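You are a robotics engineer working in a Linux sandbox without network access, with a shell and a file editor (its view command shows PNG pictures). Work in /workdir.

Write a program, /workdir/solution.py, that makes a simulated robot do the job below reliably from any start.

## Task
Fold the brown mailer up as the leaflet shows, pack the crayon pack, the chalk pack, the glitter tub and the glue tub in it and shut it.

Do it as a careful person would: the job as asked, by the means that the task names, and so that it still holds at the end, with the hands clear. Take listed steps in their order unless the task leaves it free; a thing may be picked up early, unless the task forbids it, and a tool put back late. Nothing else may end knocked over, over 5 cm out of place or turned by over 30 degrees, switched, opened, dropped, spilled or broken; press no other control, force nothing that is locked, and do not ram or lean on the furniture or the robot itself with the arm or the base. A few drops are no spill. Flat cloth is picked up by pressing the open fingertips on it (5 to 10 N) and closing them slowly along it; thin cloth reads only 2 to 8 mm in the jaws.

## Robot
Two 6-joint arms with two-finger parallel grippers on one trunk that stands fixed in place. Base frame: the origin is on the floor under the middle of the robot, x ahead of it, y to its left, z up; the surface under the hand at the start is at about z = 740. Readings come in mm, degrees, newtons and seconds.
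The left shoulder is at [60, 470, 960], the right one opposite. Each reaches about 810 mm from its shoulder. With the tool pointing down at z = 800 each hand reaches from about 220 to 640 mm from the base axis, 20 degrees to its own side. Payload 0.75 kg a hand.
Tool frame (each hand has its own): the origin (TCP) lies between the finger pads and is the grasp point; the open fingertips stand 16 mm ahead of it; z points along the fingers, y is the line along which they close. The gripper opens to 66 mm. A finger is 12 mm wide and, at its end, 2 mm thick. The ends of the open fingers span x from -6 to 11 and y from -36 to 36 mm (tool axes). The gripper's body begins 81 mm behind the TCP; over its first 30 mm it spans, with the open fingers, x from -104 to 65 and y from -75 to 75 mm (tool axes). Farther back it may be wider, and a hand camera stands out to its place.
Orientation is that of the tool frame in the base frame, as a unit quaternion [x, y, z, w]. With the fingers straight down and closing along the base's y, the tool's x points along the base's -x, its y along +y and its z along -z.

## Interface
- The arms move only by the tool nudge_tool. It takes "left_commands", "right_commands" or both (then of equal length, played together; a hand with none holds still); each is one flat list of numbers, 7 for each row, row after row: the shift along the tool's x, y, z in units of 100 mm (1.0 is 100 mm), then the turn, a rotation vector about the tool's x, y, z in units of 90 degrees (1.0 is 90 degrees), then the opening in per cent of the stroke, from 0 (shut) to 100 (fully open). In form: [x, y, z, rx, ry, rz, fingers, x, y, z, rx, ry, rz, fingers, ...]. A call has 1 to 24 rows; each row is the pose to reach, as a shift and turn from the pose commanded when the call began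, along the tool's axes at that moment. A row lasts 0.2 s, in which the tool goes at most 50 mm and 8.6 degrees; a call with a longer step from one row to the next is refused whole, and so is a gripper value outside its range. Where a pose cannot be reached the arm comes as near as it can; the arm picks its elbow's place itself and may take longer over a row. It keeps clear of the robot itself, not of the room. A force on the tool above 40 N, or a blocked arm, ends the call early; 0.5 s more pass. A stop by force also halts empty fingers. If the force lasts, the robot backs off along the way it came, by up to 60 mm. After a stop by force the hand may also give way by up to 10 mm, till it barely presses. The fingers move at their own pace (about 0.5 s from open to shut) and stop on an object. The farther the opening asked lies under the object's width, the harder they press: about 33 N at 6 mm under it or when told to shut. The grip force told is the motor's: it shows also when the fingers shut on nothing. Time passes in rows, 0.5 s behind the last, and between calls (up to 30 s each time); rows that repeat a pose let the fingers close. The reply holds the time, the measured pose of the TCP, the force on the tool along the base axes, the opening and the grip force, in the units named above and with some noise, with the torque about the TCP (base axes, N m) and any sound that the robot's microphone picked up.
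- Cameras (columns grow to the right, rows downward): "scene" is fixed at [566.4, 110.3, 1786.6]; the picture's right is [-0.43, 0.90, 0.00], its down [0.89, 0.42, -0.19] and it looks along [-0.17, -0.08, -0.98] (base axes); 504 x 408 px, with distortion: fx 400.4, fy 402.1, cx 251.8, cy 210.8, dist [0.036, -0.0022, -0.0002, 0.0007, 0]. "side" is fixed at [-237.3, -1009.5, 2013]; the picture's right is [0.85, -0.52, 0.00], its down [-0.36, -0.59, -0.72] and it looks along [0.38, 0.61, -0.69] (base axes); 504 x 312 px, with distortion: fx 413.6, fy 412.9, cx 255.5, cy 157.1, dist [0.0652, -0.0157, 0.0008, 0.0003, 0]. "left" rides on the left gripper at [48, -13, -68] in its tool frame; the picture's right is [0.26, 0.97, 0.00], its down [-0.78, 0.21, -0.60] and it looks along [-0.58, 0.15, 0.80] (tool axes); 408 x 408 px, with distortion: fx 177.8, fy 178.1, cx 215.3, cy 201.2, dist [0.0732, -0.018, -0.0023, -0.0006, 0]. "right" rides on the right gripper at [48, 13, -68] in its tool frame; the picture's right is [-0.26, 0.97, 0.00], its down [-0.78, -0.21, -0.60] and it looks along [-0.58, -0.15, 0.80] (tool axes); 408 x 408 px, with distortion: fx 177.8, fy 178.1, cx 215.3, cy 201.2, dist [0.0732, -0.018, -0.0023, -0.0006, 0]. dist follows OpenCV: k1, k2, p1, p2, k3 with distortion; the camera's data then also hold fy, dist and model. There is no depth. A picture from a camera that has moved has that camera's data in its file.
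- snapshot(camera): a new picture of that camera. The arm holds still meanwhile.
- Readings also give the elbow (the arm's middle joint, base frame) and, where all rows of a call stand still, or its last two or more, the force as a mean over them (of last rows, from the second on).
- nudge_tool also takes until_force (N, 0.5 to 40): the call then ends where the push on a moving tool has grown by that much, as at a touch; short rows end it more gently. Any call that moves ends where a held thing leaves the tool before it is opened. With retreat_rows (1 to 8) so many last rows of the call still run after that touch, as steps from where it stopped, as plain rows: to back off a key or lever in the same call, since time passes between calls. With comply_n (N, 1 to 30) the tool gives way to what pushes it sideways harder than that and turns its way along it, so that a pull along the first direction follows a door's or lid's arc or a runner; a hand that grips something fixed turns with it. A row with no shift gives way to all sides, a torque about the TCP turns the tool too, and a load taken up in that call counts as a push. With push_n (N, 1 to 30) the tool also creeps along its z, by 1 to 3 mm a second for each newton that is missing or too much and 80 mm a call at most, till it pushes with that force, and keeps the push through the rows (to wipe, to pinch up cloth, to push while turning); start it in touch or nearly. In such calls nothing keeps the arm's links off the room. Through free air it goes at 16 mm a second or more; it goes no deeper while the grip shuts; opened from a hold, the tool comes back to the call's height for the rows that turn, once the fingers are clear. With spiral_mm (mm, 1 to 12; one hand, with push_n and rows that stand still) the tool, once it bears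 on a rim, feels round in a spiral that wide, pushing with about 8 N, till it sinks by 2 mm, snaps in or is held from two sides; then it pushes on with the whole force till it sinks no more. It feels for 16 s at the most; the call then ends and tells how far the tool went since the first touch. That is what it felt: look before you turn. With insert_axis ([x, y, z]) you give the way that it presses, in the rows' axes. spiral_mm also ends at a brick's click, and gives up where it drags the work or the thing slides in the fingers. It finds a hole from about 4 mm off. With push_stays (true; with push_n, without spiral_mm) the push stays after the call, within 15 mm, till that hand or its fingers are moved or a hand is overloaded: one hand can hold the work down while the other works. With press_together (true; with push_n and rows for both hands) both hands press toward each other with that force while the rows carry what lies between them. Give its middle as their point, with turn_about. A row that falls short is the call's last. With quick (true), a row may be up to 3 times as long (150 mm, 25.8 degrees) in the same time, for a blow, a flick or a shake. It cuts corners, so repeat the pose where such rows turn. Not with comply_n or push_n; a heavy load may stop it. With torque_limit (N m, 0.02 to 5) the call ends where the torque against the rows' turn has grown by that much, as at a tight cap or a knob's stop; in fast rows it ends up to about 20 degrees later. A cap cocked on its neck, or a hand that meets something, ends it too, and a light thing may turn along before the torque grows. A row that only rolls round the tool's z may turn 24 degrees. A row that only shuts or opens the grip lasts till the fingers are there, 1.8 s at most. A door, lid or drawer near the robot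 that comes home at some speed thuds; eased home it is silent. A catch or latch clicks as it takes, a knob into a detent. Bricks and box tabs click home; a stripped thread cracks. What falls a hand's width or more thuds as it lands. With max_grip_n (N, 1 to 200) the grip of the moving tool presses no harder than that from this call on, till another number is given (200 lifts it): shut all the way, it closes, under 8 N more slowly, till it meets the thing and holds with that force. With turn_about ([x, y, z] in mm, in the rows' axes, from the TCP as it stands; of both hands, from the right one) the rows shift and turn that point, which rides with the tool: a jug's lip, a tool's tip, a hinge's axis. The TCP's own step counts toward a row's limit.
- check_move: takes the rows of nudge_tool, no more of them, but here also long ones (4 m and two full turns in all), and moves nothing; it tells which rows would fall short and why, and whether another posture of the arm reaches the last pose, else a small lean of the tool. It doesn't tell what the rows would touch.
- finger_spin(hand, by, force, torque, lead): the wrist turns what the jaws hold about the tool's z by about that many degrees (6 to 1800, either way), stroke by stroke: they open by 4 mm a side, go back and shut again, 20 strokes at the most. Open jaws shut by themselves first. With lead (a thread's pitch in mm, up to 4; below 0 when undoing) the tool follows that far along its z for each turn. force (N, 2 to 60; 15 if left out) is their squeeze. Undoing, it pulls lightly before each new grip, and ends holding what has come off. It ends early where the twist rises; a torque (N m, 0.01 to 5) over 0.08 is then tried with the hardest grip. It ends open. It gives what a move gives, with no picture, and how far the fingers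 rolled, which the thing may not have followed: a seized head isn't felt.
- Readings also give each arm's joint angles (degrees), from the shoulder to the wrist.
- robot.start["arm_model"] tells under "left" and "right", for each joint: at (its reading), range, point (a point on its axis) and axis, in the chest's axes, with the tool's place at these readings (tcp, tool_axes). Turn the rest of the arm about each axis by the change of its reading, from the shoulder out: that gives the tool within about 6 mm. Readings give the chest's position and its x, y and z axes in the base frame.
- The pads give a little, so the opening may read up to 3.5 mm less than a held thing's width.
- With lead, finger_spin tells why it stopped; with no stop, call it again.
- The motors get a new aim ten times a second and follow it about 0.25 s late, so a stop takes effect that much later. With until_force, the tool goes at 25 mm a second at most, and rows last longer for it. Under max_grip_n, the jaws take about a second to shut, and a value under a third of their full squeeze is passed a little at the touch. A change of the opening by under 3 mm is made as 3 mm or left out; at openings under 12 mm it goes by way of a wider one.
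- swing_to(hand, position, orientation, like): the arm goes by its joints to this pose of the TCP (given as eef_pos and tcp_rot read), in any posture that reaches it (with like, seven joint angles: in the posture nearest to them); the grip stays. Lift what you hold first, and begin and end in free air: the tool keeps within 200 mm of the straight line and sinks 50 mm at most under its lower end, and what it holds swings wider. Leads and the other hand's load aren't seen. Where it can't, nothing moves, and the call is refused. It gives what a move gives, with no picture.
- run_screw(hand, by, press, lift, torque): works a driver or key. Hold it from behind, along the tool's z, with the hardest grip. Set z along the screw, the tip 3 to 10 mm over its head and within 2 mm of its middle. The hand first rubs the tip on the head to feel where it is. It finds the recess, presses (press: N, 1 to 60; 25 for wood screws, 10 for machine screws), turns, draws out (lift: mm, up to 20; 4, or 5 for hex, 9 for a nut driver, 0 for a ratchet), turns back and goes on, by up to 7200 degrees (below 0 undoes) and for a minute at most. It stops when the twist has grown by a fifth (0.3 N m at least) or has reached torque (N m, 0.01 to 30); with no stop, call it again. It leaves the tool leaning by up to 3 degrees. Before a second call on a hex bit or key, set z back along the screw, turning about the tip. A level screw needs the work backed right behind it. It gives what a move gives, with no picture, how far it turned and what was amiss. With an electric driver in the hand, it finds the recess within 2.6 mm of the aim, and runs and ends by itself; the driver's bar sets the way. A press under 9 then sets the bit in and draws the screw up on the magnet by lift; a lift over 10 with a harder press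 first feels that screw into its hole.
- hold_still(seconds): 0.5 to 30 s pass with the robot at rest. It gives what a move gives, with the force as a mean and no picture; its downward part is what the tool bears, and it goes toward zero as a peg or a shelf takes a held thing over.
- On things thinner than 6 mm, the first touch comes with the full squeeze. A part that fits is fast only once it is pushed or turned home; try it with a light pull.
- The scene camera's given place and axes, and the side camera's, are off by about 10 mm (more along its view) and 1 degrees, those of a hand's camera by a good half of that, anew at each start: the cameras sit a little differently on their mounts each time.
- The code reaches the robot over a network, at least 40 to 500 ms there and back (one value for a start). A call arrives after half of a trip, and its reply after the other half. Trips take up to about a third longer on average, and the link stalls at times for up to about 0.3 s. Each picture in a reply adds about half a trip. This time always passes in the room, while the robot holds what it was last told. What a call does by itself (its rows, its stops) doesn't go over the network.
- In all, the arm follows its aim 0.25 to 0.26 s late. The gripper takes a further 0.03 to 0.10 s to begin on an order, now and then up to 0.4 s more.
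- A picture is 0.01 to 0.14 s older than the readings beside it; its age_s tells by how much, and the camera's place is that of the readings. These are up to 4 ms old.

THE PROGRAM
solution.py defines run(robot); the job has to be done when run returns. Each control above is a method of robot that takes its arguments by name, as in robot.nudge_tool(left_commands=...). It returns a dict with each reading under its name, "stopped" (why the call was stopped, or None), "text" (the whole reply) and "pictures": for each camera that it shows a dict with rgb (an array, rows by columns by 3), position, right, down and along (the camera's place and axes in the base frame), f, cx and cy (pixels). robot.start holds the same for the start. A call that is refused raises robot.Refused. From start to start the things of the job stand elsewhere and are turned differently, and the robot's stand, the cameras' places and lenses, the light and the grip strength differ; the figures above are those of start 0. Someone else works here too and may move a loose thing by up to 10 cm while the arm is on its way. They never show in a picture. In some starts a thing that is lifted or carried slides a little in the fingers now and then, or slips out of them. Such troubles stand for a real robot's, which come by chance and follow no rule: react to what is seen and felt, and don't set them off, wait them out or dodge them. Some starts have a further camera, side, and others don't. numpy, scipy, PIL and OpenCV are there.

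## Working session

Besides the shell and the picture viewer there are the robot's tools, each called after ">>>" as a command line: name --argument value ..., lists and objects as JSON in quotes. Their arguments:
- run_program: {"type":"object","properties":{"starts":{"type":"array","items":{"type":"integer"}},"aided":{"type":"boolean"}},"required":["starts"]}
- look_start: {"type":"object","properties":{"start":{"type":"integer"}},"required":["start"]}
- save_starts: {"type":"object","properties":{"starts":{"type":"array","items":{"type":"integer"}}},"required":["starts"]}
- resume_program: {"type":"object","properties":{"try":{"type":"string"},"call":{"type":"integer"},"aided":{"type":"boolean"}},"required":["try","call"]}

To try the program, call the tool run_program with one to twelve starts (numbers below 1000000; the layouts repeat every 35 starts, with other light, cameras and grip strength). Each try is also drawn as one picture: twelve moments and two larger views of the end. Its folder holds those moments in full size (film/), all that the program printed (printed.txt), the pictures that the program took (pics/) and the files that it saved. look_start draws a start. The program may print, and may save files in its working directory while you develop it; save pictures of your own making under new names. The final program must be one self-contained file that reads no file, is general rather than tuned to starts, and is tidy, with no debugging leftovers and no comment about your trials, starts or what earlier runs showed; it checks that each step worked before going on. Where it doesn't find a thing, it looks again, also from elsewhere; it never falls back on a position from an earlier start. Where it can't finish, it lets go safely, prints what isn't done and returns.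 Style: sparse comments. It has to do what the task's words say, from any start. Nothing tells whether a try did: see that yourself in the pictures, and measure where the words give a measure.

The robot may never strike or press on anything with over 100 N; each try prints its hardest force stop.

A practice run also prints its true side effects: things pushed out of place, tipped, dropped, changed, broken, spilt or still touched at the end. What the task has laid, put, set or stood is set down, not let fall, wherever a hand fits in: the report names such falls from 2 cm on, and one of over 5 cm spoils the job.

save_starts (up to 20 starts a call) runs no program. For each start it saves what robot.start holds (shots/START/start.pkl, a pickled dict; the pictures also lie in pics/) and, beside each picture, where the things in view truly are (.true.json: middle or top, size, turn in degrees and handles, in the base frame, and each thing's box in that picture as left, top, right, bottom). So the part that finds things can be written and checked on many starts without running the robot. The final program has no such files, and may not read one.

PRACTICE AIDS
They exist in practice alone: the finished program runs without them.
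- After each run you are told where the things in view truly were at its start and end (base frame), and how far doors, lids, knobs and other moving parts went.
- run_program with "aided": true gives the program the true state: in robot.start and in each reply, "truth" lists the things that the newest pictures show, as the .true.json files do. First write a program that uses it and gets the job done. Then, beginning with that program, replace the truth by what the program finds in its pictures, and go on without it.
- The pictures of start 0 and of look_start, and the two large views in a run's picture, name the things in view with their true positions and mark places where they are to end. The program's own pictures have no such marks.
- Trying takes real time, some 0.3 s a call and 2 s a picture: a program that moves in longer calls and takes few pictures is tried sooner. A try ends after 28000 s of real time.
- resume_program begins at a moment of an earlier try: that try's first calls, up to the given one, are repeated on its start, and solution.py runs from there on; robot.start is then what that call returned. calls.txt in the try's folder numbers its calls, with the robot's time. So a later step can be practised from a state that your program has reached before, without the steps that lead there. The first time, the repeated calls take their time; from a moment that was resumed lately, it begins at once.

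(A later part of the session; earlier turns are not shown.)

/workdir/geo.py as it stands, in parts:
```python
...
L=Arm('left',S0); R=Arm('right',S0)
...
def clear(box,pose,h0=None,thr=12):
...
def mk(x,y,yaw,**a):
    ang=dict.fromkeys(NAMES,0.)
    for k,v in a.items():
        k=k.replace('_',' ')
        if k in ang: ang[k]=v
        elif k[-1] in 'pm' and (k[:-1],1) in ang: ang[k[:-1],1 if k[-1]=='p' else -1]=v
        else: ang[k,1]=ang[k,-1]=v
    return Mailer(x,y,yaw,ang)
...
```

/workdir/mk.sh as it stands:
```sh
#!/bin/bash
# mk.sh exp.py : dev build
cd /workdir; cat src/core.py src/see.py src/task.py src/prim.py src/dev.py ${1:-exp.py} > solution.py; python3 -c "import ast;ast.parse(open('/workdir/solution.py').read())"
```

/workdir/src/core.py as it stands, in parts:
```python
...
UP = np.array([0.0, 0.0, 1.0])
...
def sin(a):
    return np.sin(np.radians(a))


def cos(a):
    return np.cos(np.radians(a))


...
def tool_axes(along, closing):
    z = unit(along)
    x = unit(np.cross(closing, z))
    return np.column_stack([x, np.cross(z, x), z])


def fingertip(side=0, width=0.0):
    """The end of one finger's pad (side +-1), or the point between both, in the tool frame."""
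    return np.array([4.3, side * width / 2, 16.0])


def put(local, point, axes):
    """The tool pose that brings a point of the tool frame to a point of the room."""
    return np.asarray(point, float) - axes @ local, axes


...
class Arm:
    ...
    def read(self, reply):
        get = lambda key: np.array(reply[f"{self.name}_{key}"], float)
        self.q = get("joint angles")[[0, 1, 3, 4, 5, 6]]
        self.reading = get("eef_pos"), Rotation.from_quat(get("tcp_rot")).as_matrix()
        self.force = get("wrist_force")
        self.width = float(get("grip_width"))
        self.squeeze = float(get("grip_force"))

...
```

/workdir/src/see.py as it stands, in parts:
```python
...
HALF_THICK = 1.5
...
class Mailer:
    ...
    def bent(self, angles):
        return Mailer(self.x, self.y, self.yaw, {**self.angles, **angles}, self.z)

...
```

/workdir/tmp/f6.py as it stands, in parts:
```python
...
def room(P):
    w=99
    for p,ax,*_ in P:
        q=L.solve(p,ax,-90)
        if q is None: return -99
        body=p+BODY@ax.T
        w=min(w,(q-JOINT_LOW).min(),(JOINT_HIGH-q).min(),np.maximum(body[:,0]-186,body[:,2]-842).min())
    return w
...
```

```bash
cd /workdir && cat src/see.py src/task.py src/dev.py
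```

```text
# ---------------------------------------------------------------- the mailer's shape

def mirrored(half):
    return half + [(-u, v) for u, v in half[::-1]]


def cut_panels():
    """name: (parent, a point on the crease, the flat panel's way out from it, convex outline)"""
    tuck = [(86.3, 244.3), (86.3, 279), (81, 292.5), (67, 298.7)]
    panels = {
        "floor": (None, (0, 61.5), (0, -1), mirrored([(103.3, -62.5), (103.3, 62.5)])),
        "front": ("floor", (0, -61.5), (0, -1), mirrored([(100, -124), (100, -61.5)])),
        "back": ("floor", (0, 61.5), (0, 1), mirrored([(100, 61.5), (100, 124.6)])),
        "lid": ("back", (0, 124.6), (0, 1), mirrored([(92, 124.6), (92, 244.3)])),
        "tuck": ("lid", (0, 244.3), (0, 1), mirrored(tuck)),
    }
    ear = [(100, 65), (155.5, 65), (155.5, 106), (131, 119.7), (100, 122)]
    wing = [(92, 126.5), (103, 130), (115, 136.5), (133, 158), (144.3, 178), (144.3, 217.3), (92, 235.3)]
    for s in (1, -1):
        for name, parent, u, outline in (
                ("outer", "floor", 103.3, [(103.3, -62.7), (166.3, -62.7), (166.3, 62.7), (103.3, 62.7)]),
                ("top", ("outer", s), 166.3, [(166.3, -58.5), (173.1, -58.4), (173.1, 58.4), (166.3, 58.5)]),
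                ("inner", ("top", s), 173.1, [(173.1, -58.4), (232.3, -55.8), (232.3, 55.8), (173.1, 58.4)]),
                ("front ear", "front", 100, [(a, -b) for a, b in ear[::-1]]),
                ("back ear", "back", 100, ear),
                ("wing", "lid", 92, wing)):
            panels[name, s] = parent, (s * u, 0), (s, 0), [(s * a, b) for a, b in outline[::s]]
    return panels


PANELS = cut_panels()
NAMES = list(PANELS)
HALF_THICK = 1.5


def panel_sides(outline):
    a = np.array(outline, float)
    along = np.roll(a, -1, 0) - a
    length = np.linalg.norm(along, axis=1)
    along /= length[:, None]
    return a, along, np.column_stack([along[:, 1], -along[:, 0]]), length


SIDES = [panel_sides(PANELS[name][3]) for name in NAMES]


def edge_samples(spacing=6):
    """Rows of panel, u, v, outward u, outward v, and whether the edge is a slot's."""
    rows = []
    for index, (name, sides) in enumerate(zip(NAMES, SIDES)):
        for corner, along, out, length in zip(*sides):
            n = int((length - 3) / spacing)
            for t in (np.arange(n) + 0.5) / max(n, 1) * (length - 3) + 1.5:
                u, v = corner + along * t
                notch = name == "front" and abs(u) < 13 and v < -120
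                tab = abs(u) > 232 and 20 < abs(v) < 46
                if not notch and not tab:
                    rows.append((index, u, v, *out, 0))
    rows += [(0, s * u, t * v, s * d, 0, 1) for s in (1, -1) for t in (1, -1)
             for u, d in ((92.7, 1), (97.3, -1)) for v in (24, 30, 36, 42)]
    return np.array(rows)


SAMPLES = edge_samples()


class Mailer:
    def __init__(self, x, y, yaw, angles=None, z=TABLE):
        self.x, self.y, self.yaw, self.z = x, y, yaw, z
        self.angles = dict(angles or dict.fromkeys(NAMES, 0.0))
        self.axes = rot(UP, yaw)
        self.u, self.v = self.axes[:, 0], self.axes[:, 1]

    def __call__(self, u, v, w=0.0):
        return np.array([self.x, self.y, self.z]) + self.axes @ [u, v, w]

    def local(self, point):
        return (np.asarray(point) - self(0, 0)) @ self.axes

    def moved(self, dx=0, dy=0, turn=0, dz=0):
        return Mailer(self.x + dx, self.y + dy, self.yaw + turn, self.angles, self.z + dz)

    def bent(self, angles):
        return Mailer(self.x, self.y, self.yaw, {**self.angles, **angles}, self.z)

    def frames(self):
        """For each panel, the turn and shift from the flat blank's (u, v, 0) to the room."""
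        out = {None: (self.axes, self(0, 0, HALF_THICK))}
        for name, (parent, (u, v), (du, dv), _) in PANELS.items():
            axes, origin = out[parent]
            fold, pivot = spin(np.array([dv, -du, 0]) * self.angles[name]), np.array([u, v, 0.0])
            out[name] = axes @ fold, origin + axes @ (pivot - fold @ pivot)
        return np.array([out[n][0] for n in NAMES]), np.array([out[n][1] for n in NAMES])

    def point(self, name, u, v, w=0.0):
        axes, origins = self.frames()
        return origins[NAMES.index(name)] + axes[NAMES.index(name)] @ [u, v, w]

    def hits(self, eye, points):
        """How far along each ray (1 at its point) each panel is met; inf where it is missed."""
        out = []
        for axes, origin, (corner, _, normal, _) in zip(*self.frames(), SIDES):
            start, ray = (eye - origin) @ axes, (points - eye) @ axes
            t = -start[2] / np.where(np.abs(ray[:, 2]) < 1e-6, 1e-6, ray[:, 2])
            spot = start[:2] + t[:, None] * ray[:, :2]
            inside = (spot @ normal.T - (corner * normal).sum(1) < 0.5).all(1)
            out.append(np.where(inside & (t > 0), t, np.inf))
        return np.array(out).T


# ---------------------------------------------------------------- pictures

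def sample(image, pixels):
    return map_coordinates(image, [pixels[..., 1], pixels[..., 0]], order=1, mode="nearest")


def dot(a, b):
    return (a * b).sum(-1)


class View:
    def __init__(self, picture, arm=None):
        self.picture, self.arm, self.rgb = picture, arm, picture["rgb"]
        self.given = np.array(picture["position"]), np.column_stack([picture[k] for k in ("right", "down", "along")])
        if arm:
            self.q, self.tool = arm.q.copy(), arm.reading
        smooth = cv2.GaussianBlur(self.rgb.astype(np.float32), (0, 0), 0.7)
        self.warmth = np.log((smooth[..., 0] + 8) / (smooth[..., 2] + 8))
        self.light = smooth.mean(2)
        self.pose = self.given

    def placed(self, mount, cal=None):
        """The camera's true pose, for an error of its mount and a calibration of its arm."""
        p, axes = self.given
        if not self.arm:
            return p + mount[:3], spin(mount[3:]) @ axes
        tool = self.tool[1]
        return self.arm.correct(self.q, p + tool @ mount[:3], spin(tool @ mount[3:]) @ axes, cal)

    def project(self, points, pose=None):
        p, axes = pose or self.pose
        local = (points - p) @ axes
        depth = np.maximum(local[..., 2], 1e-3)
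        x, y = np.clip(local[..., 0] / depth, -2, 2), np.clip(local[..., 1] / depth, -2, 2)
        c = self.picture
        k1, k2, p1, p2 = c.get("dist", np.zeros(4))[:4]
        r2 = np.minimum(x * x + y * y, 3.5)
        k = 1 + k1 * r2 + k2 * r2 * r2
        return np.stack([c["f"] * (x * k + 2 * p1 * x * y + p2 * (r2 + 2 * x * x)) + c["cx"],
                         c.get("fy", c["f"]) * (y * k + 2 * p2 * x * y + p1 * (r2 + 2 * y * y)) + c["cy"]], -1)

    def holds(self, pixels, border=3):
        return ((pixels > border) & (pixels < np.array(self.rgb.shape[1::-1]) - 1 - border)).all(-1)

    def from_above(self, image, corner, size, scale, height):
        """An image resampled on a level plane; rows run along x and columns along y."""
        x, y = np.meshgrid(*(c + scale * np.arange(n) for c, n in zip(corner, size)), indexing="ij")
        pixels = self.project(np.stack([x, y, np.full_like(x, height)], -1)).astype(np.float32)
        return cv2.remap(image, pixels[..., 0], pixels[..., 1], cv2.INTER_LINEAR)

    def card_or_table(self):
        """+1 for card, -1 for the bare table and 0 for anything dark."""
        bright = self.light > 0.38 * np.percentile(self.light, 90)
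        counts, edges = np.histogram(self.warmth[bright], 24, (-0.35, 0.25))
        table = edges[np.convolve(counts, [1, 2, 1], "same").argmax()]
        return (np.clip((self.warmth - table - 0.27) / 0.12, -1, 1) * bright).astype(np.float32)


def peaks(strength, offsets, floor):
    """For each row, the place of the highest peak to a fraction of a step, and whether it counts."""
    rows, best = np.arange(len(strength)), strength.argmax(1)
    top = strength[rows, best]
    near = (best[:, None] + np.arange(-3, 4)).clip(0, len(offsets) - 1)
    weight = np.maximum(strength[rows[:, None], near] - 0.5 * top[:, None], 0) + 1e-9
    return dot(weight, offsets[near]) / weight.sum(1), (top > floor) & (best > 0) & (best < len(offsets) - 1)


def image_normals(view, pose, points, tangents):
    pixels = view.project(points, pose)
    along = view.project(points + 0.2 * tangents, pose) - pixels
    return pixels, along[:, ::-1] * [-1, 1] / (np.linalg.norm(along, axis=1, keepdims=True) + 1e-9)


class Outline:
    """The card's edges against the table or the room, as found near where a view should show them."""

    def __init__(self, view, mailer, reach):
        eye = view.pose[0]
        index = SAMPLES[:, 0].astype(int)
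        axes, origins = (a[index] for a in mailer.frames())
        local = np.column_stack([SAMPLES[:, 1:3], np.zeros(len(index))])
        middle = origins + np.einsum("nij,nj->ni", axes, local)
        out, face = np.einsum("nij,nj->ni", axes[:, :, :2], SAMPLES[:, 3:5]), axes[:, :, 2]
        tangent, distance = np.cross(face, out), np.linalg.norm(middle - eye, axis=1)
        across = np.cross(tangent, middle - eye)
        across *= (np.sign(dot(across, out)) / np.linalg.norm(across, axis=1))[:, None]
        local[:, 2] = np.where(dot(across, face) > 0, 1, -1) * np.where(dot(face, eye - middle) * dot(across, face) > 0, 1.5, 0.8)
        points = middle + face * local[:, 2:]
        pixels, normals = image_normals(view, view.pose, points, tangent)
        normals *= np.sign(dot(normals, view.project(points + across) - pixels))[:, None]
        beside = mailer.hits(eye, points + across * (0.8 + 2.5 * distance / view.picture["f"])[:, None])
        slot = SAMPLES[:, 5] > 0
        beside[slot, 0] = np.inf
        self.expected = (np.isinf(beside).all(1) & view.holds(pixels) & (dot(across, out) > 0.12)
                         & ~(slot & (distance > 2 * view.picture["f"])))
        offsets = np.arange(-reach - 3, reach + 3.1, 0.5)
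        line = pixels[self.expected, None] + normals[self.expected, None] * offsets[:, None]
        warmth, light = sample(view.warmth, line), sample(view.light, line)
        clear = (light[:, 12:] > np.maximum(0.7 * light[:, :-12], 40)) & (warmth[:, :-12] - warmth[:, 12:] > 0.16)
        strength = (warmth[:, 4:-8] - warmth[:, 8:-4]) * cv2.dilate(clear.astype(np.uint8), np.ones((1, 5)))
        found, good = peaks(strength * (1 - 0.3 * (offsets[6:-6] / reach) ** 2), offsets[6:-6], 0.08)
        keep = np.flatnonzero(self.expected)[good]
        self.view, self.index, self.local, self.normals = view, index[keep], local[keep], normals[keep]
        self.pixels = pixels[keep] + self.normals * found[good, None]

    def misfit(self, frames, pose):
        points = frames[1][self.index] + np.einsum("nij,nj->ni", frames[0][self.index], self.local)
        return dot(self.view.project(points, pose) - self.pixels, self.normals)


def adjust(misfit, x, spread, scale, rounds=3, noise=0.7):
    """Robust least squares with a prior about zero. Returns the parameters and their deviations."""
    for _ in range(rounds):
        error = misfit(x)
        slope = np.column_stack([(misfit(x + 0.02 * e) - error) / 0.02 for e in np.eye(len(x))])
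        weight = 1 / (1 + (error / scale) ** 2) / noise ** 2
        normal = slope.T @ (slope * weight[:, None]) + np.diag(spread ** -2.0)
        x = x - np.linalg.solve(normal, slope.T @ (weight * error) + x / spread ** 2)
    return x, np.sqrt(np.diag(np.linalg.inv(normal)))


def match_blank(view, yaws, middle, reach, scale=4.0):
    """The flat blank's best place in a view, and the share of its pattern that agrees."""
    half = 100
    steps = half + int(reach / scale)
    corner = np.array(middle[:2]) - steps * scale
    seen = view.from_above(view.card_or_table(), corner, (2 * steps + 1,) * 2, scale, TABLE + 3)
    best = -1, None
    for yaw in yaws:
        shape = np.zeros((2 * half + 1,) * 2, np.uint8)
        for corners, *_ in SIDES:
            spots = corners @ rot(UP, yaw)[:2, :2].T / scale + half
            cv2.fillConvexPoly(shape, np.round(spots[:, ::-1] * 16).astype(np.int32), 1, shift=4)
        ring = np.ones((11, 11))
        pattern = cv2.erode(shape, ring) * -0.6 + 2.0 * shape - cv2.dilate(shape, ring)
        score = cv2.matchTemplate(seen, pattern.astype(np.float32), cv2.TM_CCORR) / np.abs(pattern).sum()
        i, j = np.unravel_index(score.argmax(), score.shape)
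        if score[i, j] > best[0]:
            best = score[i, j], Mailer(*(corner + scale * (np.array([i, j]) + half)), yaw)
    return best[::-1]


def finger_edges(width):
    """Points and directions along the fingers' outlines, in the tool frame."""
    points, tangents = [], []
    for a, b, n in (((16.5, 17.9, -20), (9.7, 3.2, 13.8), 14), ((7.5, 0.05, 16.3), (1, 0.05, 15.8), 5),
                    ((-1.66, 0.34, 12.95), (-23, 6.3, -45), 16)):
        points.append(np.linspace(a, b, n) + [0, width / 2, 0])
        tangents.append(np.tile(unit(np.subtract(b, a)), (n, 1)))
    points, tangents = np.vstack(points), np.vstack(tangents)
    return np.vstack([points, points * [1, -1, 1]]), np.vstack([tangents, tangents * [-1, 1, -1]])


def find_mount(views, width):
    """How a hand camera sits on its gripper, from the open fingers in its pictures."""
    view, light = views[0], np.mean([v.light for v in views], 0)
    (p, axes), (eye, look) = view.tool, view.given
    pose = lambda m: (axes.T @ (eye - p) + m[:3], spin(m[3:]) @ axes.T @ look)
    points, tangents = finger_edges(width)
    normals = image_normals(view, pose(np.zeros(6)), points, tangents)[1]
    shifts = np.stack(np.meshgrid(*[np.arange(-20, 20.1, 2)] * 3), -1).reshape(-1, 1, 3)
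    pixels = view.project(points - shifts, pose(np.zeros(6)))
    contrast = np.clip(sample(light, pixels + 3 * normals) - sample(light, pixels - 3 * normals), -50, 50)
    inside = view.holds(pixels)
    mount = np.r_[shifts[(dot(contrast, inside) / (inside.sum(1) + 15)).argmax(), 0], 0, 0, 0]
    for reach in (10, 6, 3):
        pixels, normals = image_normals(view, pose(mount), points, tangents)
        offsets = np.arange(-reach - 1, reach + 1.1, 0.5)
        profile = sample(light, pixels[:, None] + normals[:, None] * offsets[:, None])
        found, good = peaks(profile[:, 4:] - profile[:, :-4], offsets[2:-2], 12)
        good &= view.holds(pixels)
        misfit = lambda m: (dot(view.project(points, pose(m)) - pixels, normals) - found)[good]
        mount = adjust(misfit, mount, np.array([7, 7, 7, 0.5, 0.5, 0.5]), reach / 4, noise=0.4)[0]
    if (np.abs(misfit(mount)) < 1).sum() < 35:
        raise Failed("a hand camera does not show its fingers")
    return mount


ARM_SPREAD = np.array([1, 1, 1, 2.5, 2.5, 3.5, 4, 4, 2, 0.4, 0.4, 0.1])
SCENE_SPREAD = np.array([10, 10, 15, 1, 1, 1.0])


def calibrate(arms, scene, views, blank):
    """Fit both arms' errors, the scene camera's and the blank's place to pictures of the flat blank."""
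    for arm in arms:
        arm.mount = find_mount([v for v in views if v.arm is arm], arm.width)
    mounts = {arm: arm.mount for arm in arms}
    spread = np.r_[40, 40, 5, SCENE_SPREAD, np.tile(np.r_[ARM_SPREAD, 0.3, 0.3, 0.3, 0.3, 0.3, 0.3], 2)]
    part = {arm: slice(9 + 18 * i, 27 + 18 * i) for i, arm in enumerate(arms)}

    def placed(view, x):
        if not view.arm:
            return view.placed(x[3:9])
        return view.placed(mounts[view.arm] + x[part[view.arm]][12:], x[part[view.arm]][:12])

    def misfit(x):
        frames = blank.moved(*x[:3]).frames()
        return np.concatenate([o.misfit(frames, placed(o.view, x)) for o in outlines])

    x, outlines = np.zeros(len(spread)), []
    for view in [scene] + views:
        view.pose = placed(view, x)
        outlines.append(lock_on(view, blank.moved(*x[:3])))
        x = adjust(misfit, x, spread, 6 if len(outlines) < 7 else 3, rounds=2)[0]
    for reach in (5, 3):
        for view in [scene] + views:
            view.pose = placed(view, x)
        outlines = [Outline(view, blank.moved(*x[:3]), reach) for view in [scene] + views]
        x = adjust(misfit, x, spread, 0.7)[0]
    frames = blank.moved(*x[:3]).frames()
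    for arm in arms:
        agree = [(np.abs(o.misfit(frames, placed(o.view, x))) < 1).sum() for o in outlines if o.view.arm is arm]
        if sum(n > 40 for n in agree) < 3:
            raise Failed(f"the {arm.name} hand's pictures do not agree on the blank")
        arm.cal, arm.mount = x[part[arm]][:12], mounts[arm] + x[part[arm]][12:]
    return x[3:9], blank.moved(*x[:3])


def lock_on(view, blank):
    """The flat blank's edges in a view whose pose is only roughly known."""
    found = match_blank(view, blank.yaw + np.arange(-9, 10, 3), blank(0, 0), 60)[0]
    back = blank.axes @ found.axes.T
    p, axes = blank(0, 0) + back @ (view.pose[0] - found(0, 0)), back @ view.pose[1]
    pose = lambda m: (p + m[:3], spin(m[3:]) @ axes)
    m, frames = np.zeros(6), blank.frames()
    for reach in (10, 7, 5, 3):
        view.pose = pose(m)
        outline = Outline(view, blank, reach)
        m = adjust(lambda m: outline.misfit(frames, pose(m)), m, np.array([10, 10, 10, 2.5, 2.5, 2.5]), reach / 4)[0]
    return outline


# ---------------------------------------------------------------- the job

CLEAR = 1010.0


class Job(Rig):
    def __init__(self, robot):
        super().__init__(robot)
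        self.box = None
        self.scene_mount = np.zeros(6)

    def park(self, *arms, height=CLEAR):
        self.travel({arm: (np.array([250, -600.0 * arm.sign, CLEAR]), DOWN) for arm in arms}, height, OPEN)

    def look(self, arm=None):
        view = View(self.snapshot(arm.name if arm else "scene"), arm)
        view.pose = view.placed(arm.mount, arm.cal) if arm else view.placed(self.scene_mount)
        return view

    def survey_poses(self, arm, blank):
        """Hand poses of many orientations, each where its camera shows the most of the blank."""
        start = View(self.robot.start["pictures"][arm.name])
        p, axes = Arm(arm.name, self.robot.start).reading
        eye, look = axes.T @ (start.given[0] - p), axes.T @ start.given[1]
        edges = blank(0, 0) + SAMPLES[:, 1:3] @ blank.axes.T[:2]
        for twist, outward, sideways, height in ((0, 5, 0, 170), (-55, 30, 20, 110), (-105, 15, -10, 120),
                                                 (0, 40, -15, 90), (55, 10, -25, 110), (105, 30, 10, 120)):
            best = 0, None
            for x in range(290, 521, 38):
                for y in np.arange(-300, 201, 50) + blank.y:
                    p = np.array([x, y, TABLE + height])
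                    axes = rot(UP, heading(p - arm.shoulder)) @ spin([sideways, -outward, 0]) @ rot(UP, twist) @ DOWN
                    if arm.solve(p, axes, 8) is None or (p - 120 * axes[:, 2])[0] < 250:
                        continue
                    pose = p + axes @ eye, axes @ look
                    seen = start.holds(start.project(edges, pose), 40) & ((edges - pose[0]) @ pose[1][:, 2] > 0)
                    score = seen @ (1 / np.linalg.norm(edges - pose[0], axis=1))
                    if score > best[0]:
                        best = score, (p, axes)
            if best[1]:
                yield best[1]

    def survey(self):
        for arm in self.arms:
            self.anchor(arm)
        self.park(*self.arms)
        scene = self.look()
        blank, score = match_blank(scene, np.arange(-180, 180, 4), (350, 150), 400)
        if score < 0.5:
            raise Failed("the flat mailer is not to be seen")
        views = {arm: [] for arm in self.arms}
        for arm in self.arms:
            for pose in list(self.survey_poses(arm, blank)):
                self.travel({arm: pose}, TABLE + 120)
                views[arm].append(self.look(arm))
            self.park(arm, height=0)
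        self.scene_mount, self.box = calibrate(self.arms, scene, [v for p in zip(*views.values()) for v in p], blank)
        for arm in self.arms:
            arm.aim = arm.pose

    def refit(self, view, hinges=(), reaches=(12, 8, 5, 3), spread=(6, 6, 2), bend=15):
        """Move the mailer's model onto its outline in a view. What the arm is off by there goes into the model."""
        eye, look = view.pose
        centre = view.arm.tip() if view.arm else eye
        start = self.box.moved(dz=TABLE - self.box.z)
        model = lambda x: start.moved(*x[:4]).bent({n: start.angles[n] + d for n, d in zip(hinges, x[7:])})
        pose = lambda x: (centre + spin(x[4:7]) @ (eye - centre), spin(x[4:7]) @ look)
        spread = np.r_[spread, 1.5, 0.5, 0.5, 0.3, [bend] * len(hinges)]
        x = np.zeros(len(spread))
        for reach in reaches:
            view.pose = pose(x)
            outline = Outline(view, model(x), reach)
            misfit = lambda x: outline.misfit(model(x).frames(), pose(x))
            x, deviation = adjust(misfit, x, spread, reach / 4)
        self.box = model(x)
        return x, deviation, int((np.abs(misfit(x)) < 1).sum()), int(outline.expected.sum())


# ================================================================ DEV
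import pickle, glob, os, time, traceback
np.set_printoptions(precision=1, suppress=True, linewidth=170)
SHORT = lambda k: ''.join(w[0] for w in k[13:].split())


class Spy:
    def __init__(s, robot):
        s.robot, s.start, s.Refused, s.n, s.last = robot, robot.start, robot.Refused, 0, robot.start
        s.truth = {t['name']: t for t in robot.start.get('truth', [])}
        s.fresh = set(s.truth); s.log = []

    def __getattr__(s, name):
        def call(**kw):
            r = getattr(s.robot, name)(**kw)
            s.n += 1
            if 'left_eef_pos' in r: s.last = r
            if name == 'snapshot':
                s.truth.update({t['name']: t for t in r.get('truth', [])}); s.fresh |= {t['name'] for t in r.get('truth', [])}
            else: s.fresh = set()
            if r.get('stopped'): print('STOP', s.n, r['stopped'][:110])
            for line in r['text'].split('\n'):
                if not line.startswith(('clock', 'left_', 'right_', 'chest', 'left joints', 'right joints', 'taken', 'stopped in', 'stops so far', 'every row')):
                    print('  TXT', s.n, line[:200])
            return r
        return call


def freeze(x):
    if isinstance(x, Mailer): return ('Mailer', x.x, x.y, x.yaw, x.angles, x.z)
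    return x


def thaw(x):
    if isinstance(x, tuple) and len(x) and isinstance(x[0], str) and x[0] == 'Mailer': return Mailer(*x[1:])
    return x


def ckpt(job, tag):
    """Call right after a nudge (snapshots in between are fine)."""
    spy = job.robot
    job.nudge(left_commands=[0] * 6 + [float(job.left.opening * 100 / OPEN)])
    st = dict(job={k: freeze(v) for k, v in vars(job).items() if k not in ('robot', 'left', 'right', 'arms')},
              arms=[dict(vars(a)) for a in job.arms], n=spy.n, tag=tag, start=spy.start if spy.n0 == 0 else spy.first, truth=spy.truth)
    pickle.dump(st, open('ck_%09.2f_%d.pkl' % (spy.last['clock'], sum(spy.last['left_eef_pos'])), 'wb'))
    print('CKPT', tag, 'call', spy.n, 't %.0f' % spy.last['clock'])


def restore(robot):
    spy = Spy(robot); spy.n0 = 0
    job = Job(spy)
    if robot.start['clock'] < 1: return job, None
    near = lambda f: abs(float(os.path.basename(f).split('_')[1]) - robot.start['clock'])
    files = [f for f in sorted(glob.glob('/workdir/runs/*/ck_*.pkl'))[::-1] if near(f) < 3]
    sts = [pickle.load(open(f, 'rb')) for f in files]
    gap = lambda st: sum(np.abs(d['reading'][0] - a.reading[0]).sum() for d, a in zip(st['arms'], job.arms))
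    st = min(sts, key=gap)
    print('resumed', st['tag'], 'gap %.1f' % gap(st))
    vars(job).update({k: thaw(v) for k, v in st['job'].items()})
    for a, d in zip(job.arms, st['arms']):
        vars(a).update(d); a.read(robot.start)
        if 'load' not in d: a.opening *= 0.66
    spy.n = spy.n0 = st['n']; spy.first = spy.start = st['start']; spy.truth = {**st['truth'], **spy.truth}
    return job, st['tag']


def truth(job, *cams, tag=''):
    spy = job.robot
    for c in cams or ('scene',): job.look(getattr(job, c, None))
    if not spy.truth: return
    t = spy.truth['brown mailer']
    print(spy.n, tag, ' '.join(SHORT(k) + '=%.0f' % v['now'] for k, v in spy.truth.items() if k in spy.fresh and 'now' in v and abs(v['now']) > 0.5),
          '|', t['centre'], t['yaw'], t['tilt'])


def sync(job, *cams, tag=''):
    truth(job, *cams, tag=tag)
    T = job.robot.truth; t = T['brown mailer']
    angles = dict(job.box.angles)
    for k in NAMES[1:]:
        side, n = ('', k) if isinstance(k, str) else ('right ' if k[1] > 0 else 'left ', k[0])
        full = 'brown mailer ' + side + {'front': 'front wall', 'back': 'back wall', 'tuck': 'tuck flap', 'outer': 'outer wall', 'top': 'wall top', 'inner': 'inner wall', 'wing': 'lid wing'}.get(n, n)
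        if full in job.robot.fresh: angles[k] = T[full]['now']
    angles['floor'] = t['tilt']
    off = getattr(job, 'off', (2, 2, 0.3))
    job.box = Mailer(t['centre'][0] + off[0], t['centre'][1] + off[1], t['yaw'] + off[2], angles)


def show(job, arm, tag='', side=0):
    p, axes = arm.pose
    print(job.robot.n, tag, arm.name[0], 'tip', job.box.local(arm.tip(side)), 'err', (p - arm.aim[0]) @ job.box.axes, 'f', arm.force @ job.box.axes, 'w', arm.width)


LOG = []
_look = Job.look
def logged_look(job, arm=None):
    view = _look(job, arm)
    spy = job.robot
    LOG.append(dict(n=spy.n, cam=arm.name if arm else 'scene', picture=view.picture, pose=view.pose, box=freeze(job.box),
                    truth={k: spy.truth[k] for k in spy.fresh}, arms=[(a.pose, a.width) for a in job.arms]))
    return view
Job.look = logged_look


MOVES = []
_move = Rig.move
def logged_move(job, ways, **kw):
    ok = _move(job, ways, **kw)
    r = job.robot.last
    for a in ways:
        MOVES.append(dict(n=job.robot.n, arm=a.name, ok=ok, sent=a.sent, reading=a.reading, q=a.q, f=a.force, t=r[a.name + '_wrist_torque'], aim=a.aim, pose=a.pose))
    return ok
Rig.move = logged_move


def run(robot):
    job, tag = restore(robot)
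    try:
        experiment(job, tag)
    except Exception:
        print(traceback.format_exc()[-900:])
    pickle.dump(LOG, open('log.pkl', 'wb')); pickle.dump(MOVES, open('moves.pkl', 'wb'))
```

View /workdir/runs/040_start27/film.png

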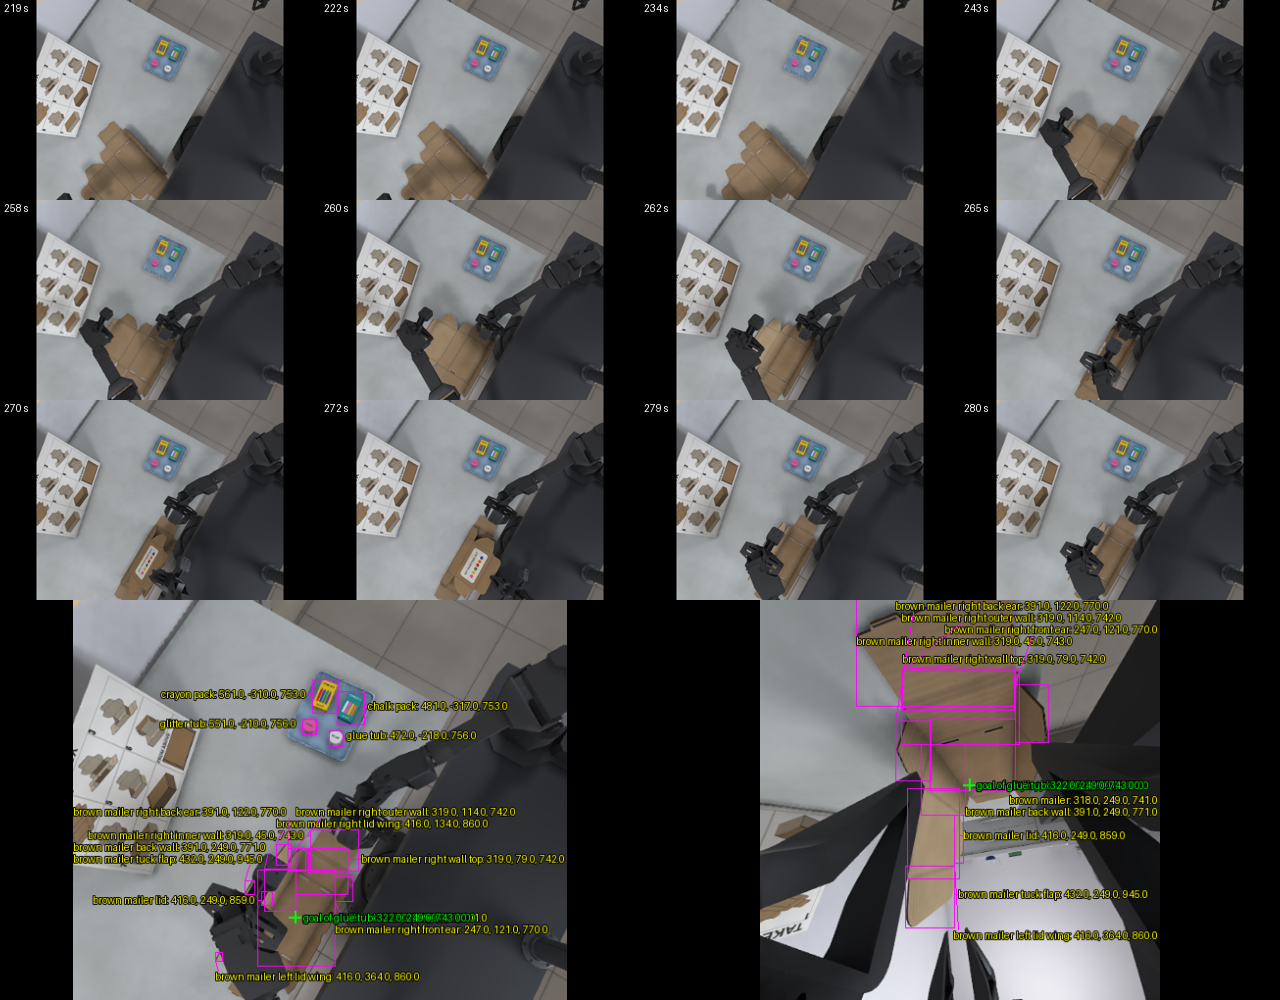

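```bash
cd /workdir && cp exp.py old/exp_040.py
cat geo.py; cat old/exp_031.py; ls runs/040_start27/film
```

```text
# dev: collision + station search.  exec(open('geo.py').read())
import pickle
exec(open('/workdir/solution.py').read())
S0=pickle.load(open('/workdir/shots/0/start.pkl','rb'))
L=Arm('left',S0); R=Arm('right',S0)
def _box(x0,x1,y0,y1,z0,z1,d=7):
    g=np.stack(np.meshgrid(*[np.linspace(a,b,max(2,int(abs(b-a)/d)+1)) for a,b in ((x0,x1),(y0,y1),(z0,z1))],indexing='ij'),-1)
    m=np.ones(g.shape[:3],bool); m[1:-1,1:-1,1:-1]=False
    return g[m]
PARTS=dict(rail=_box(-28,28,-75,75,-110,-78),body=_box(-35,35,-30,30,-230,-110),d405=np.vstack([_box(-125,-60,-22,22,-150,-97),_box(-104,-28,-15,15,-125,-97)]),cam=_box(28,68,-25,25,-95,-68))
def finger(side,w,h0=0):
    P=[]
    for h in np.arange(h0,95,4.):
        hh=min(h,74); yi=0.1*hh; yo=np.interp(h,(0,36,56,76),(2.3,18,25,28))
        P.append(_box(-0.7-0.365*hh,9.3+0.2*hh,side*(w/2+yi),side*(w/2+yo),16-h,16-h,5))
    return np.vstack(P)
def card_dist(box,P):
    out={}
    for name,axes,origin,(corner,_,normal,_) in zip(NAMES,*box.frames(),SIDES):
        l=(P-origin)@axes
        d=np.maximum((l[:,:2]@normal.T-(corner*normal).sum(1)).max(1),0)
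        out[name]=(np.hypot(d,np.maximum(np.abs(l[:,2])-2.5,0))).min()
    return out
def clear(box,pose,h0=None,thr=12):
    p,axes,w=pose[0],pose[1],(pose[2] if len(pose)>2 else 66)
    parts=dict(PARTS)
    if h0 is not None: parts.update({'f+':finger(1,w,h0),'f-':finger(-1,w,h0)})
    s=[]
    for k,Q in parts.items():
        P=p+Q@axes.T
        if P[:,2].min()-TABLE<thr: s.append('%s/table %.0f'%(k,P[:,2].min()-TABLE))
        s+=['%s/%s %.0f'%(k,n if isinstance(n,str) else n[0]+'+-'[n[1]<0],d) for n,d in card_dist(box,P).items() if d<(thr if k[0]!='f' else 2)]
    return ', '.join(s)
def mk(x,y,yaw,**a):
    ang=dict.fromkeys(NAMES,0.)
    for k,v in a.items():
        k=k.replace('_',' ')
        if k in ang: ang[k]=v
        elif k[-1] in 'pm' and (k[:-1],1) in ang: ang[k[:-1],1 if k[-1]=='p' else -1]=v
        else: ang[k,1]=ang[k,-1]=v
    return Mailer(x,y,yaw,ang)
def stations(fn,xs=range(300,501,50),ys=(250,350,450),yaws=range(-180,180,20),arm=None):
    print('      '+' '.join('%4d'%a for a in yaws))
    for y in ys:
        for x in xs:
            r=[(arm or L).room(fn(mk(x,y,a))) for a in yaws]
            print(x,y,' '.join('%4d'%v if v>=0 else '   .' for v in r))
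class Section:
    """The upright plane across a crease. Angles rise from the table outside the crease and go on over it."""

    def __init__(self, box, u, v, out, flip=None):
        self.origin, self.out = box(u, v, HALF_THICK), box.axes @ [*out, 0]
        self.flip = flip or (1 if np.cross(self.out, UP) @ (self.origin - [60, 470, 0]) < 0 else -1)

    def way(self, angle):
        return self.out * cos(angle) + UP * sin(angle)

    def at(self, *links):
        return self.origin + sum(length * self.way(angle) for length, angle in zip(links[::2], links[1::2]))

    def hand(self, point, angle, width=0, finger=0, load=NO_LOAD):
        """The hand pointing back along an angle, with its inner (+1) or outer (-1) fingertip at a point."""
        axes = tool_axes(-self.way(angle), self.way(angle + 90) * self.flip)
        return (*put(fingertip(finger * self.flip, width), point, axes), width, load)


def prise(job, A, where, length, grip, press, tilt, gap=2.5):
    s = Section(job.box, *where)
    inside = 66 - gap - length
    hand = lambda d, w, t, width, load=NO_LOAD: s.hand(s.at(-d, 0, w, 90), 88.2 + t, width, 1, load)
    job.travel({A: hand(inside, 80, 0, 66)[:2]}, TABLE + 110, OPEN)
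    print(job.refit([job.look(A)], spread=(6, 6, 2), reaches=(14, 8, 5, 3))[::2])
    s = Section(job.box, *where)
    job.move({A: [hand(inside, 7, 0, 66)]}, step=12, hold=2, free=True); job.settle(A)
    job.move({A: [hand(inside, 1.5, 0, 66), hand(inside, 1.5, 0, 66, -press * UP)]}, step=3, hold=1)
    job.grip(A, 46, rows=6, max_grip_n=grip)
    w = A.width
    inside = -(A.tip(s.flip) - s.origin) @ s.out
    show(job, A, 'closed %.1f' % inside, s.flip)
    job.move({A: [(*hand(inside, 1.5, t, w)[:2], 46, -press * UP) for t in np.linspace(0, tilt, 8)[1:]]}, step=4, turn=4, hold=0); show(job, A, 'tilt', s.flip)
    truth(job, A.name)
    job.move({A: [(*hand(inside, 1.5, tilt - 8, w)[:2], w, NO_LOAD), hand(inside, 4.5, 20, 66), hand(inside, 8, 5, 66), hand(inside, 50, 0, 66)]}, step=8, turn=6, hold=1, max_grip_n=200)


def scoop(job, A, where, angle, length):
    s = Section(job.box, *where)
    depth = length * sin(angle) - 3.5
    low = lambda d, w: s.hand(s.at(length * cos(angle) - d, 0, w, 90), 44, 30, -1)
    job.travel({A: low(-10, 10)[:2]}, TABLE + 90, 30); job.settle(A)
    job.move({A: [low(-6, 0.5), low(depth, 0.5)]}, step=6, hold=1); show(job, A, 'under', -s.flip)
    r = length - 1.4 * depth - 2
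    job.move({A: [(*s.hand(s.at(r, angle + 8), 44, 12)[:2], 12), s.hand(s.at(r, 40), 44, 0)]}, step=3, hold=3, max_grip_n=200); show(job, A, 'gripped')
    return s, r


def front(job, L):
    where = (45, -61.5, (0, -1))
    s, r = scoop(job, L, where, job.box.angles['front'], 62.5); truth(job, 'left', tag='r %.0f' % r)
    swing = lambda r, a0, a1, press=4: [s.hand(s.at(r, a), a + 3, 0, 0, -press * UP) for a in np.linspace(a0, a1, 8)]
    job.move({L: swing(r, 42, 78)}, hold=0); truth(job, 'left')
    job.move({L: swing(r, 75, 42, 0) + [s.hand(s.at(r, 40), 44, 18), s.hand(s.at(r, 40), 44, 18), s.hand(s.at(24, 40), 44, 18), s.hand(s.at(24, 40), 44, 0)]}, step=6, hold=3); show(job, L, 'regrip'); truth(job, 'left')
    job.move({L: swing(24, 42, 90, 5)}, hold=0); show(job, L); truth(job, 'left')
    job.move({L: swing(24, 90, 135, 7)}, hold=1); show(job, L); truth(job, 'left')
    job.move({L: swing(24, 135, 75, 0) + [s.hand(s.at(24, 72), 75, 24), s.hand(s.at(28, 72), 75, 24), s.hand(s.at(85, 72), 80, 30)]}, step=10, hold=1)


def experiment(job, tag):
    L, R = job.arms
    job.anchor(L)
    sync(job)
    prise(job, L, (0, -61.5, (0, -1)), 51.5, 10, 22, 40, gap=5)
    sync(job, 'left', 'scene', tag='set'); ckpt(job, 'front prised')
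    front(job, L)
    sync(job, 'left', 'scene', tag='set'); ckpt(job, 'front up')
    prise(job, L, (0, 244.3, (0, 1)), 54.4, 9, 20, 46)
    sync(job, 'left', 'scene', tag='set'); ckpt(job, 'tuck prised')
00_219s.png
01_222s.png
02_234s.png
03_243s.png
04_258s.png
05_260s.png
06_262s.png
07_265s.png
08_270s.png
09_272s.png
10_279s.png
11_280s.png
```

```bash
cd /workdir && cat >> src/prim.py <<'E'


def ear_pose(m, side, end, angle, flip, wall, lean, r=34, h=26):
    """The hand forked over an ear; end is -1 at the front wall and 1 at the back wall."""
    up, inward = end * m.v * cos(wall) + UP * sin(wall), UP * cos(wall) - end * m.v * sin(wall)
    way = lambda a: side * m.u * cos(a) + inward * sin(a)
    axes = tool_axes(-up * cos(lean) - way(angle) * sin(lean), way(angle + 90) * flip)
    return put(fingertip(), m(100 * side, 61.5 * end, HALF_THICK) + r * way(angle) + h * up, axes)
E
cat > exp.py <<'E'
def experiment(job, tag): pass
E
./mk.sh && cat > t1.py <<'E'
exec(open('geo.py').read())
for side,yaws in ((-1,range(-150,-29,15)),(1,range(30,151,15))):
  for end,lean in ((-1,0),(-1,20),(1,35),(1,45)):
    for flip in (1,-1):
        r=[[L.room([ear_pose(mk(x,y,yaw),side,end,a,flip,80,lean) for a in range(0,141,10)]) for yaw in yaws] for x,y in ((320,250),(380,250),(360,150))]
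        m=mk(320,250,yaws[4],front=80,back=80,lid=7,tuck=7)
        cl=[ (a,clear(m.bent({('front ear' if end<0 else 'back ear',side):a}),(*ear_pose(m,side,end,a,flip,80,lean),3),44,6)) for a in (0,45,90,120,135)]
        print(side,end,lean,flip,' | '.join(' '.join('%3d'%v if v>=0 else '  .' for v in q) for q in r),[c for c in cl if c[1]])
E
python3 t1.py
```

```text
-1 -1 0 1   .   .   .   .   .   3   3   3   3 |   .   .   .   .   .   4   4   3   3 |   .   .   .   .   2   4   3   3   3 []
-1 -1 0 -1  20  16  11   7   4   .   .   .   . |  26  21  17  12  11   4   .   .   . |  27  23  18  15  16   .   .   .   . [(90, 'd405/lid 0, d405/tuck 4, d405/wing- 0')]
-1 -1 20 1   .   .   .   .   .   .   .   .   . |   .   .   .   .   .   .   .   .   . |   .   .   .   .   .   .   .   .   . []
-1 -1 20 -1  27  31  30  19   .   .   .   .   . |  29  34  36  26  16   .   .   .   . |  27  33  29  18   7   .   .   .   . [(90, 'd405/lid 0, d405/tuck 2, d405/wing- 0'), (120, 'd405/lid 0, d405/tuck 5'), (135, 'd405/lid 0')]
-1 1 35 1   .   .   .   .   .   .   .   .   . |   .   3   2   0   .   .   0   .   . |   .   .   3   2   .   .   .   .   . [(0, 'cam/wing- 0'), (45, 'cam/wing- 0'), (120, 'cam/lid 3'), (135, 'rail/lid 0, cam/lid 0')]
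-1 1 35 -1   0   0   .   .   .   2   .   .   . |   .   5   3   1   .   .   1   .   . |   .   2   7   3   .   .   .   .   . [(0, 'd405/wing- 2'), (45, 'd405/lid 2, d405/tuck 0, d405/wing- 4'), (90, 'd405/lid 0, d405/tuck 0, d405/wing- 4'), (120, 'rail/lid 6, d405/lid 0, d405/tuck 0, d405/wing- 3'), (135, 'rail/lid 0, d405/lid 0, d405/tuck 0, d405/wing- 4')]
-1 1 45 1   2   7   4   .   .   .   .   .   . |   .   .   3   6   7   .   .   .   . |   .   .   0   3   5   .   .   .   . [(0, 'cam/wing- 4'), (120, 'd405/front 3'), (135, 'rail/lid 0, d405/front 0, cam/lid 6')]
-1 1 45 -1   2   4   4   3   .   .   .   .   . |   .   .   1   4   0   .   .   .   . |   .   .   .   2   4   .   .   .   . [(90, 'd405/tuck 1, cam/front 3, cam/front ear- 4'), (120, 'd405/lid 5, d405/tuck 0'), (135, 'rail/lid 0, d405/lid 0, d405/tuck 0')]
1 -1 0 1   .   .   .   .   .   .   .   .   . |   .   .   .   .   .   .   .   .   . |   .   .   .   .   .   .   .   .   . [(90, 'd405/lid 0, d405/tuck 4, d405/wing+ 0')]
1 -1 0 -1  27  30  34  39  42  38  33  20   6 |  17  21  25  30  36  40  39  33  27 |   8  15  21  28  33  37  38  32  26 []
1 -1 20 1   .   .   0   1   2   3   .   .   . |   .   .   .   .   .   1   3   .   . |   .   .   .   .   0   .   .   .   . [(90, 'd405/lid 0, d405/tuck 2, d405/wing+ 0'), (120, 'd405/lid 0, d405/tuck 5'), (135, 'd405/lid 0')]
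1 -1 20 -1  19  23  21  18  15  11   6   .   . |   5  13  21  24  21  16  11   5   . |   .   9  19  27  22  16  10   4   . []
1 1 35 1   .   .   .   .   .   .   .   .   . |   .   .   .   .   .   .   .   .   . |   .   .   .   .   .   .   .   .   . [(0, 'd405/wing+ 2'), (45, 'd405/lid 2, d405/tuck 0, d405/wing+ 4'), (90, 'd405/lid 0, d405/tuck 0, d405/wing+ 4'), (120, 'rail/lid 6, d405/lid 0, d405/tuck 0, d405/wing+ 3'), (135, 'rail/lid 0, d405/lid 0, d405/tuck 0, d405/wing+ 4')]
1 1 35 -1  28  33  38  27   .   .   .   .   . |  18  25  30  34  26   .   .   .   . |  15  22  27  29  18   .   .   .   . [(0, 'cam/wing+ 0'), (45, 'cam/wing+ 0'), (120, 'cam/lid 3'), (135, 'rail/lid 0, cam/lid 0')]
1 1 45 1   .   .   .   .   .   .   .   .   . |   .   .   .   .   .   .   .   .   . |   .   .   .   .   .   .   .   .   . [(90, 'd405/tuck 1, cam/front 3, cam/front ear+ 4'), (120, 'd405/lid 5, d405/tuck 0'), (135, 'rail/lid 0, d405/lid 0, d405/tuck 0')]
1 1 45 -1  20  26  31  32   .   .   .   .   . |   9  17  23  27  29   .   .   .   . |   5  14  19  22  16   .   .   .   . [(0, 'cam/wing+ 4'), (120, 'd405/front 3'), (135, 'rail/lid 0, d405/front 0, cam/lid 6')]
```

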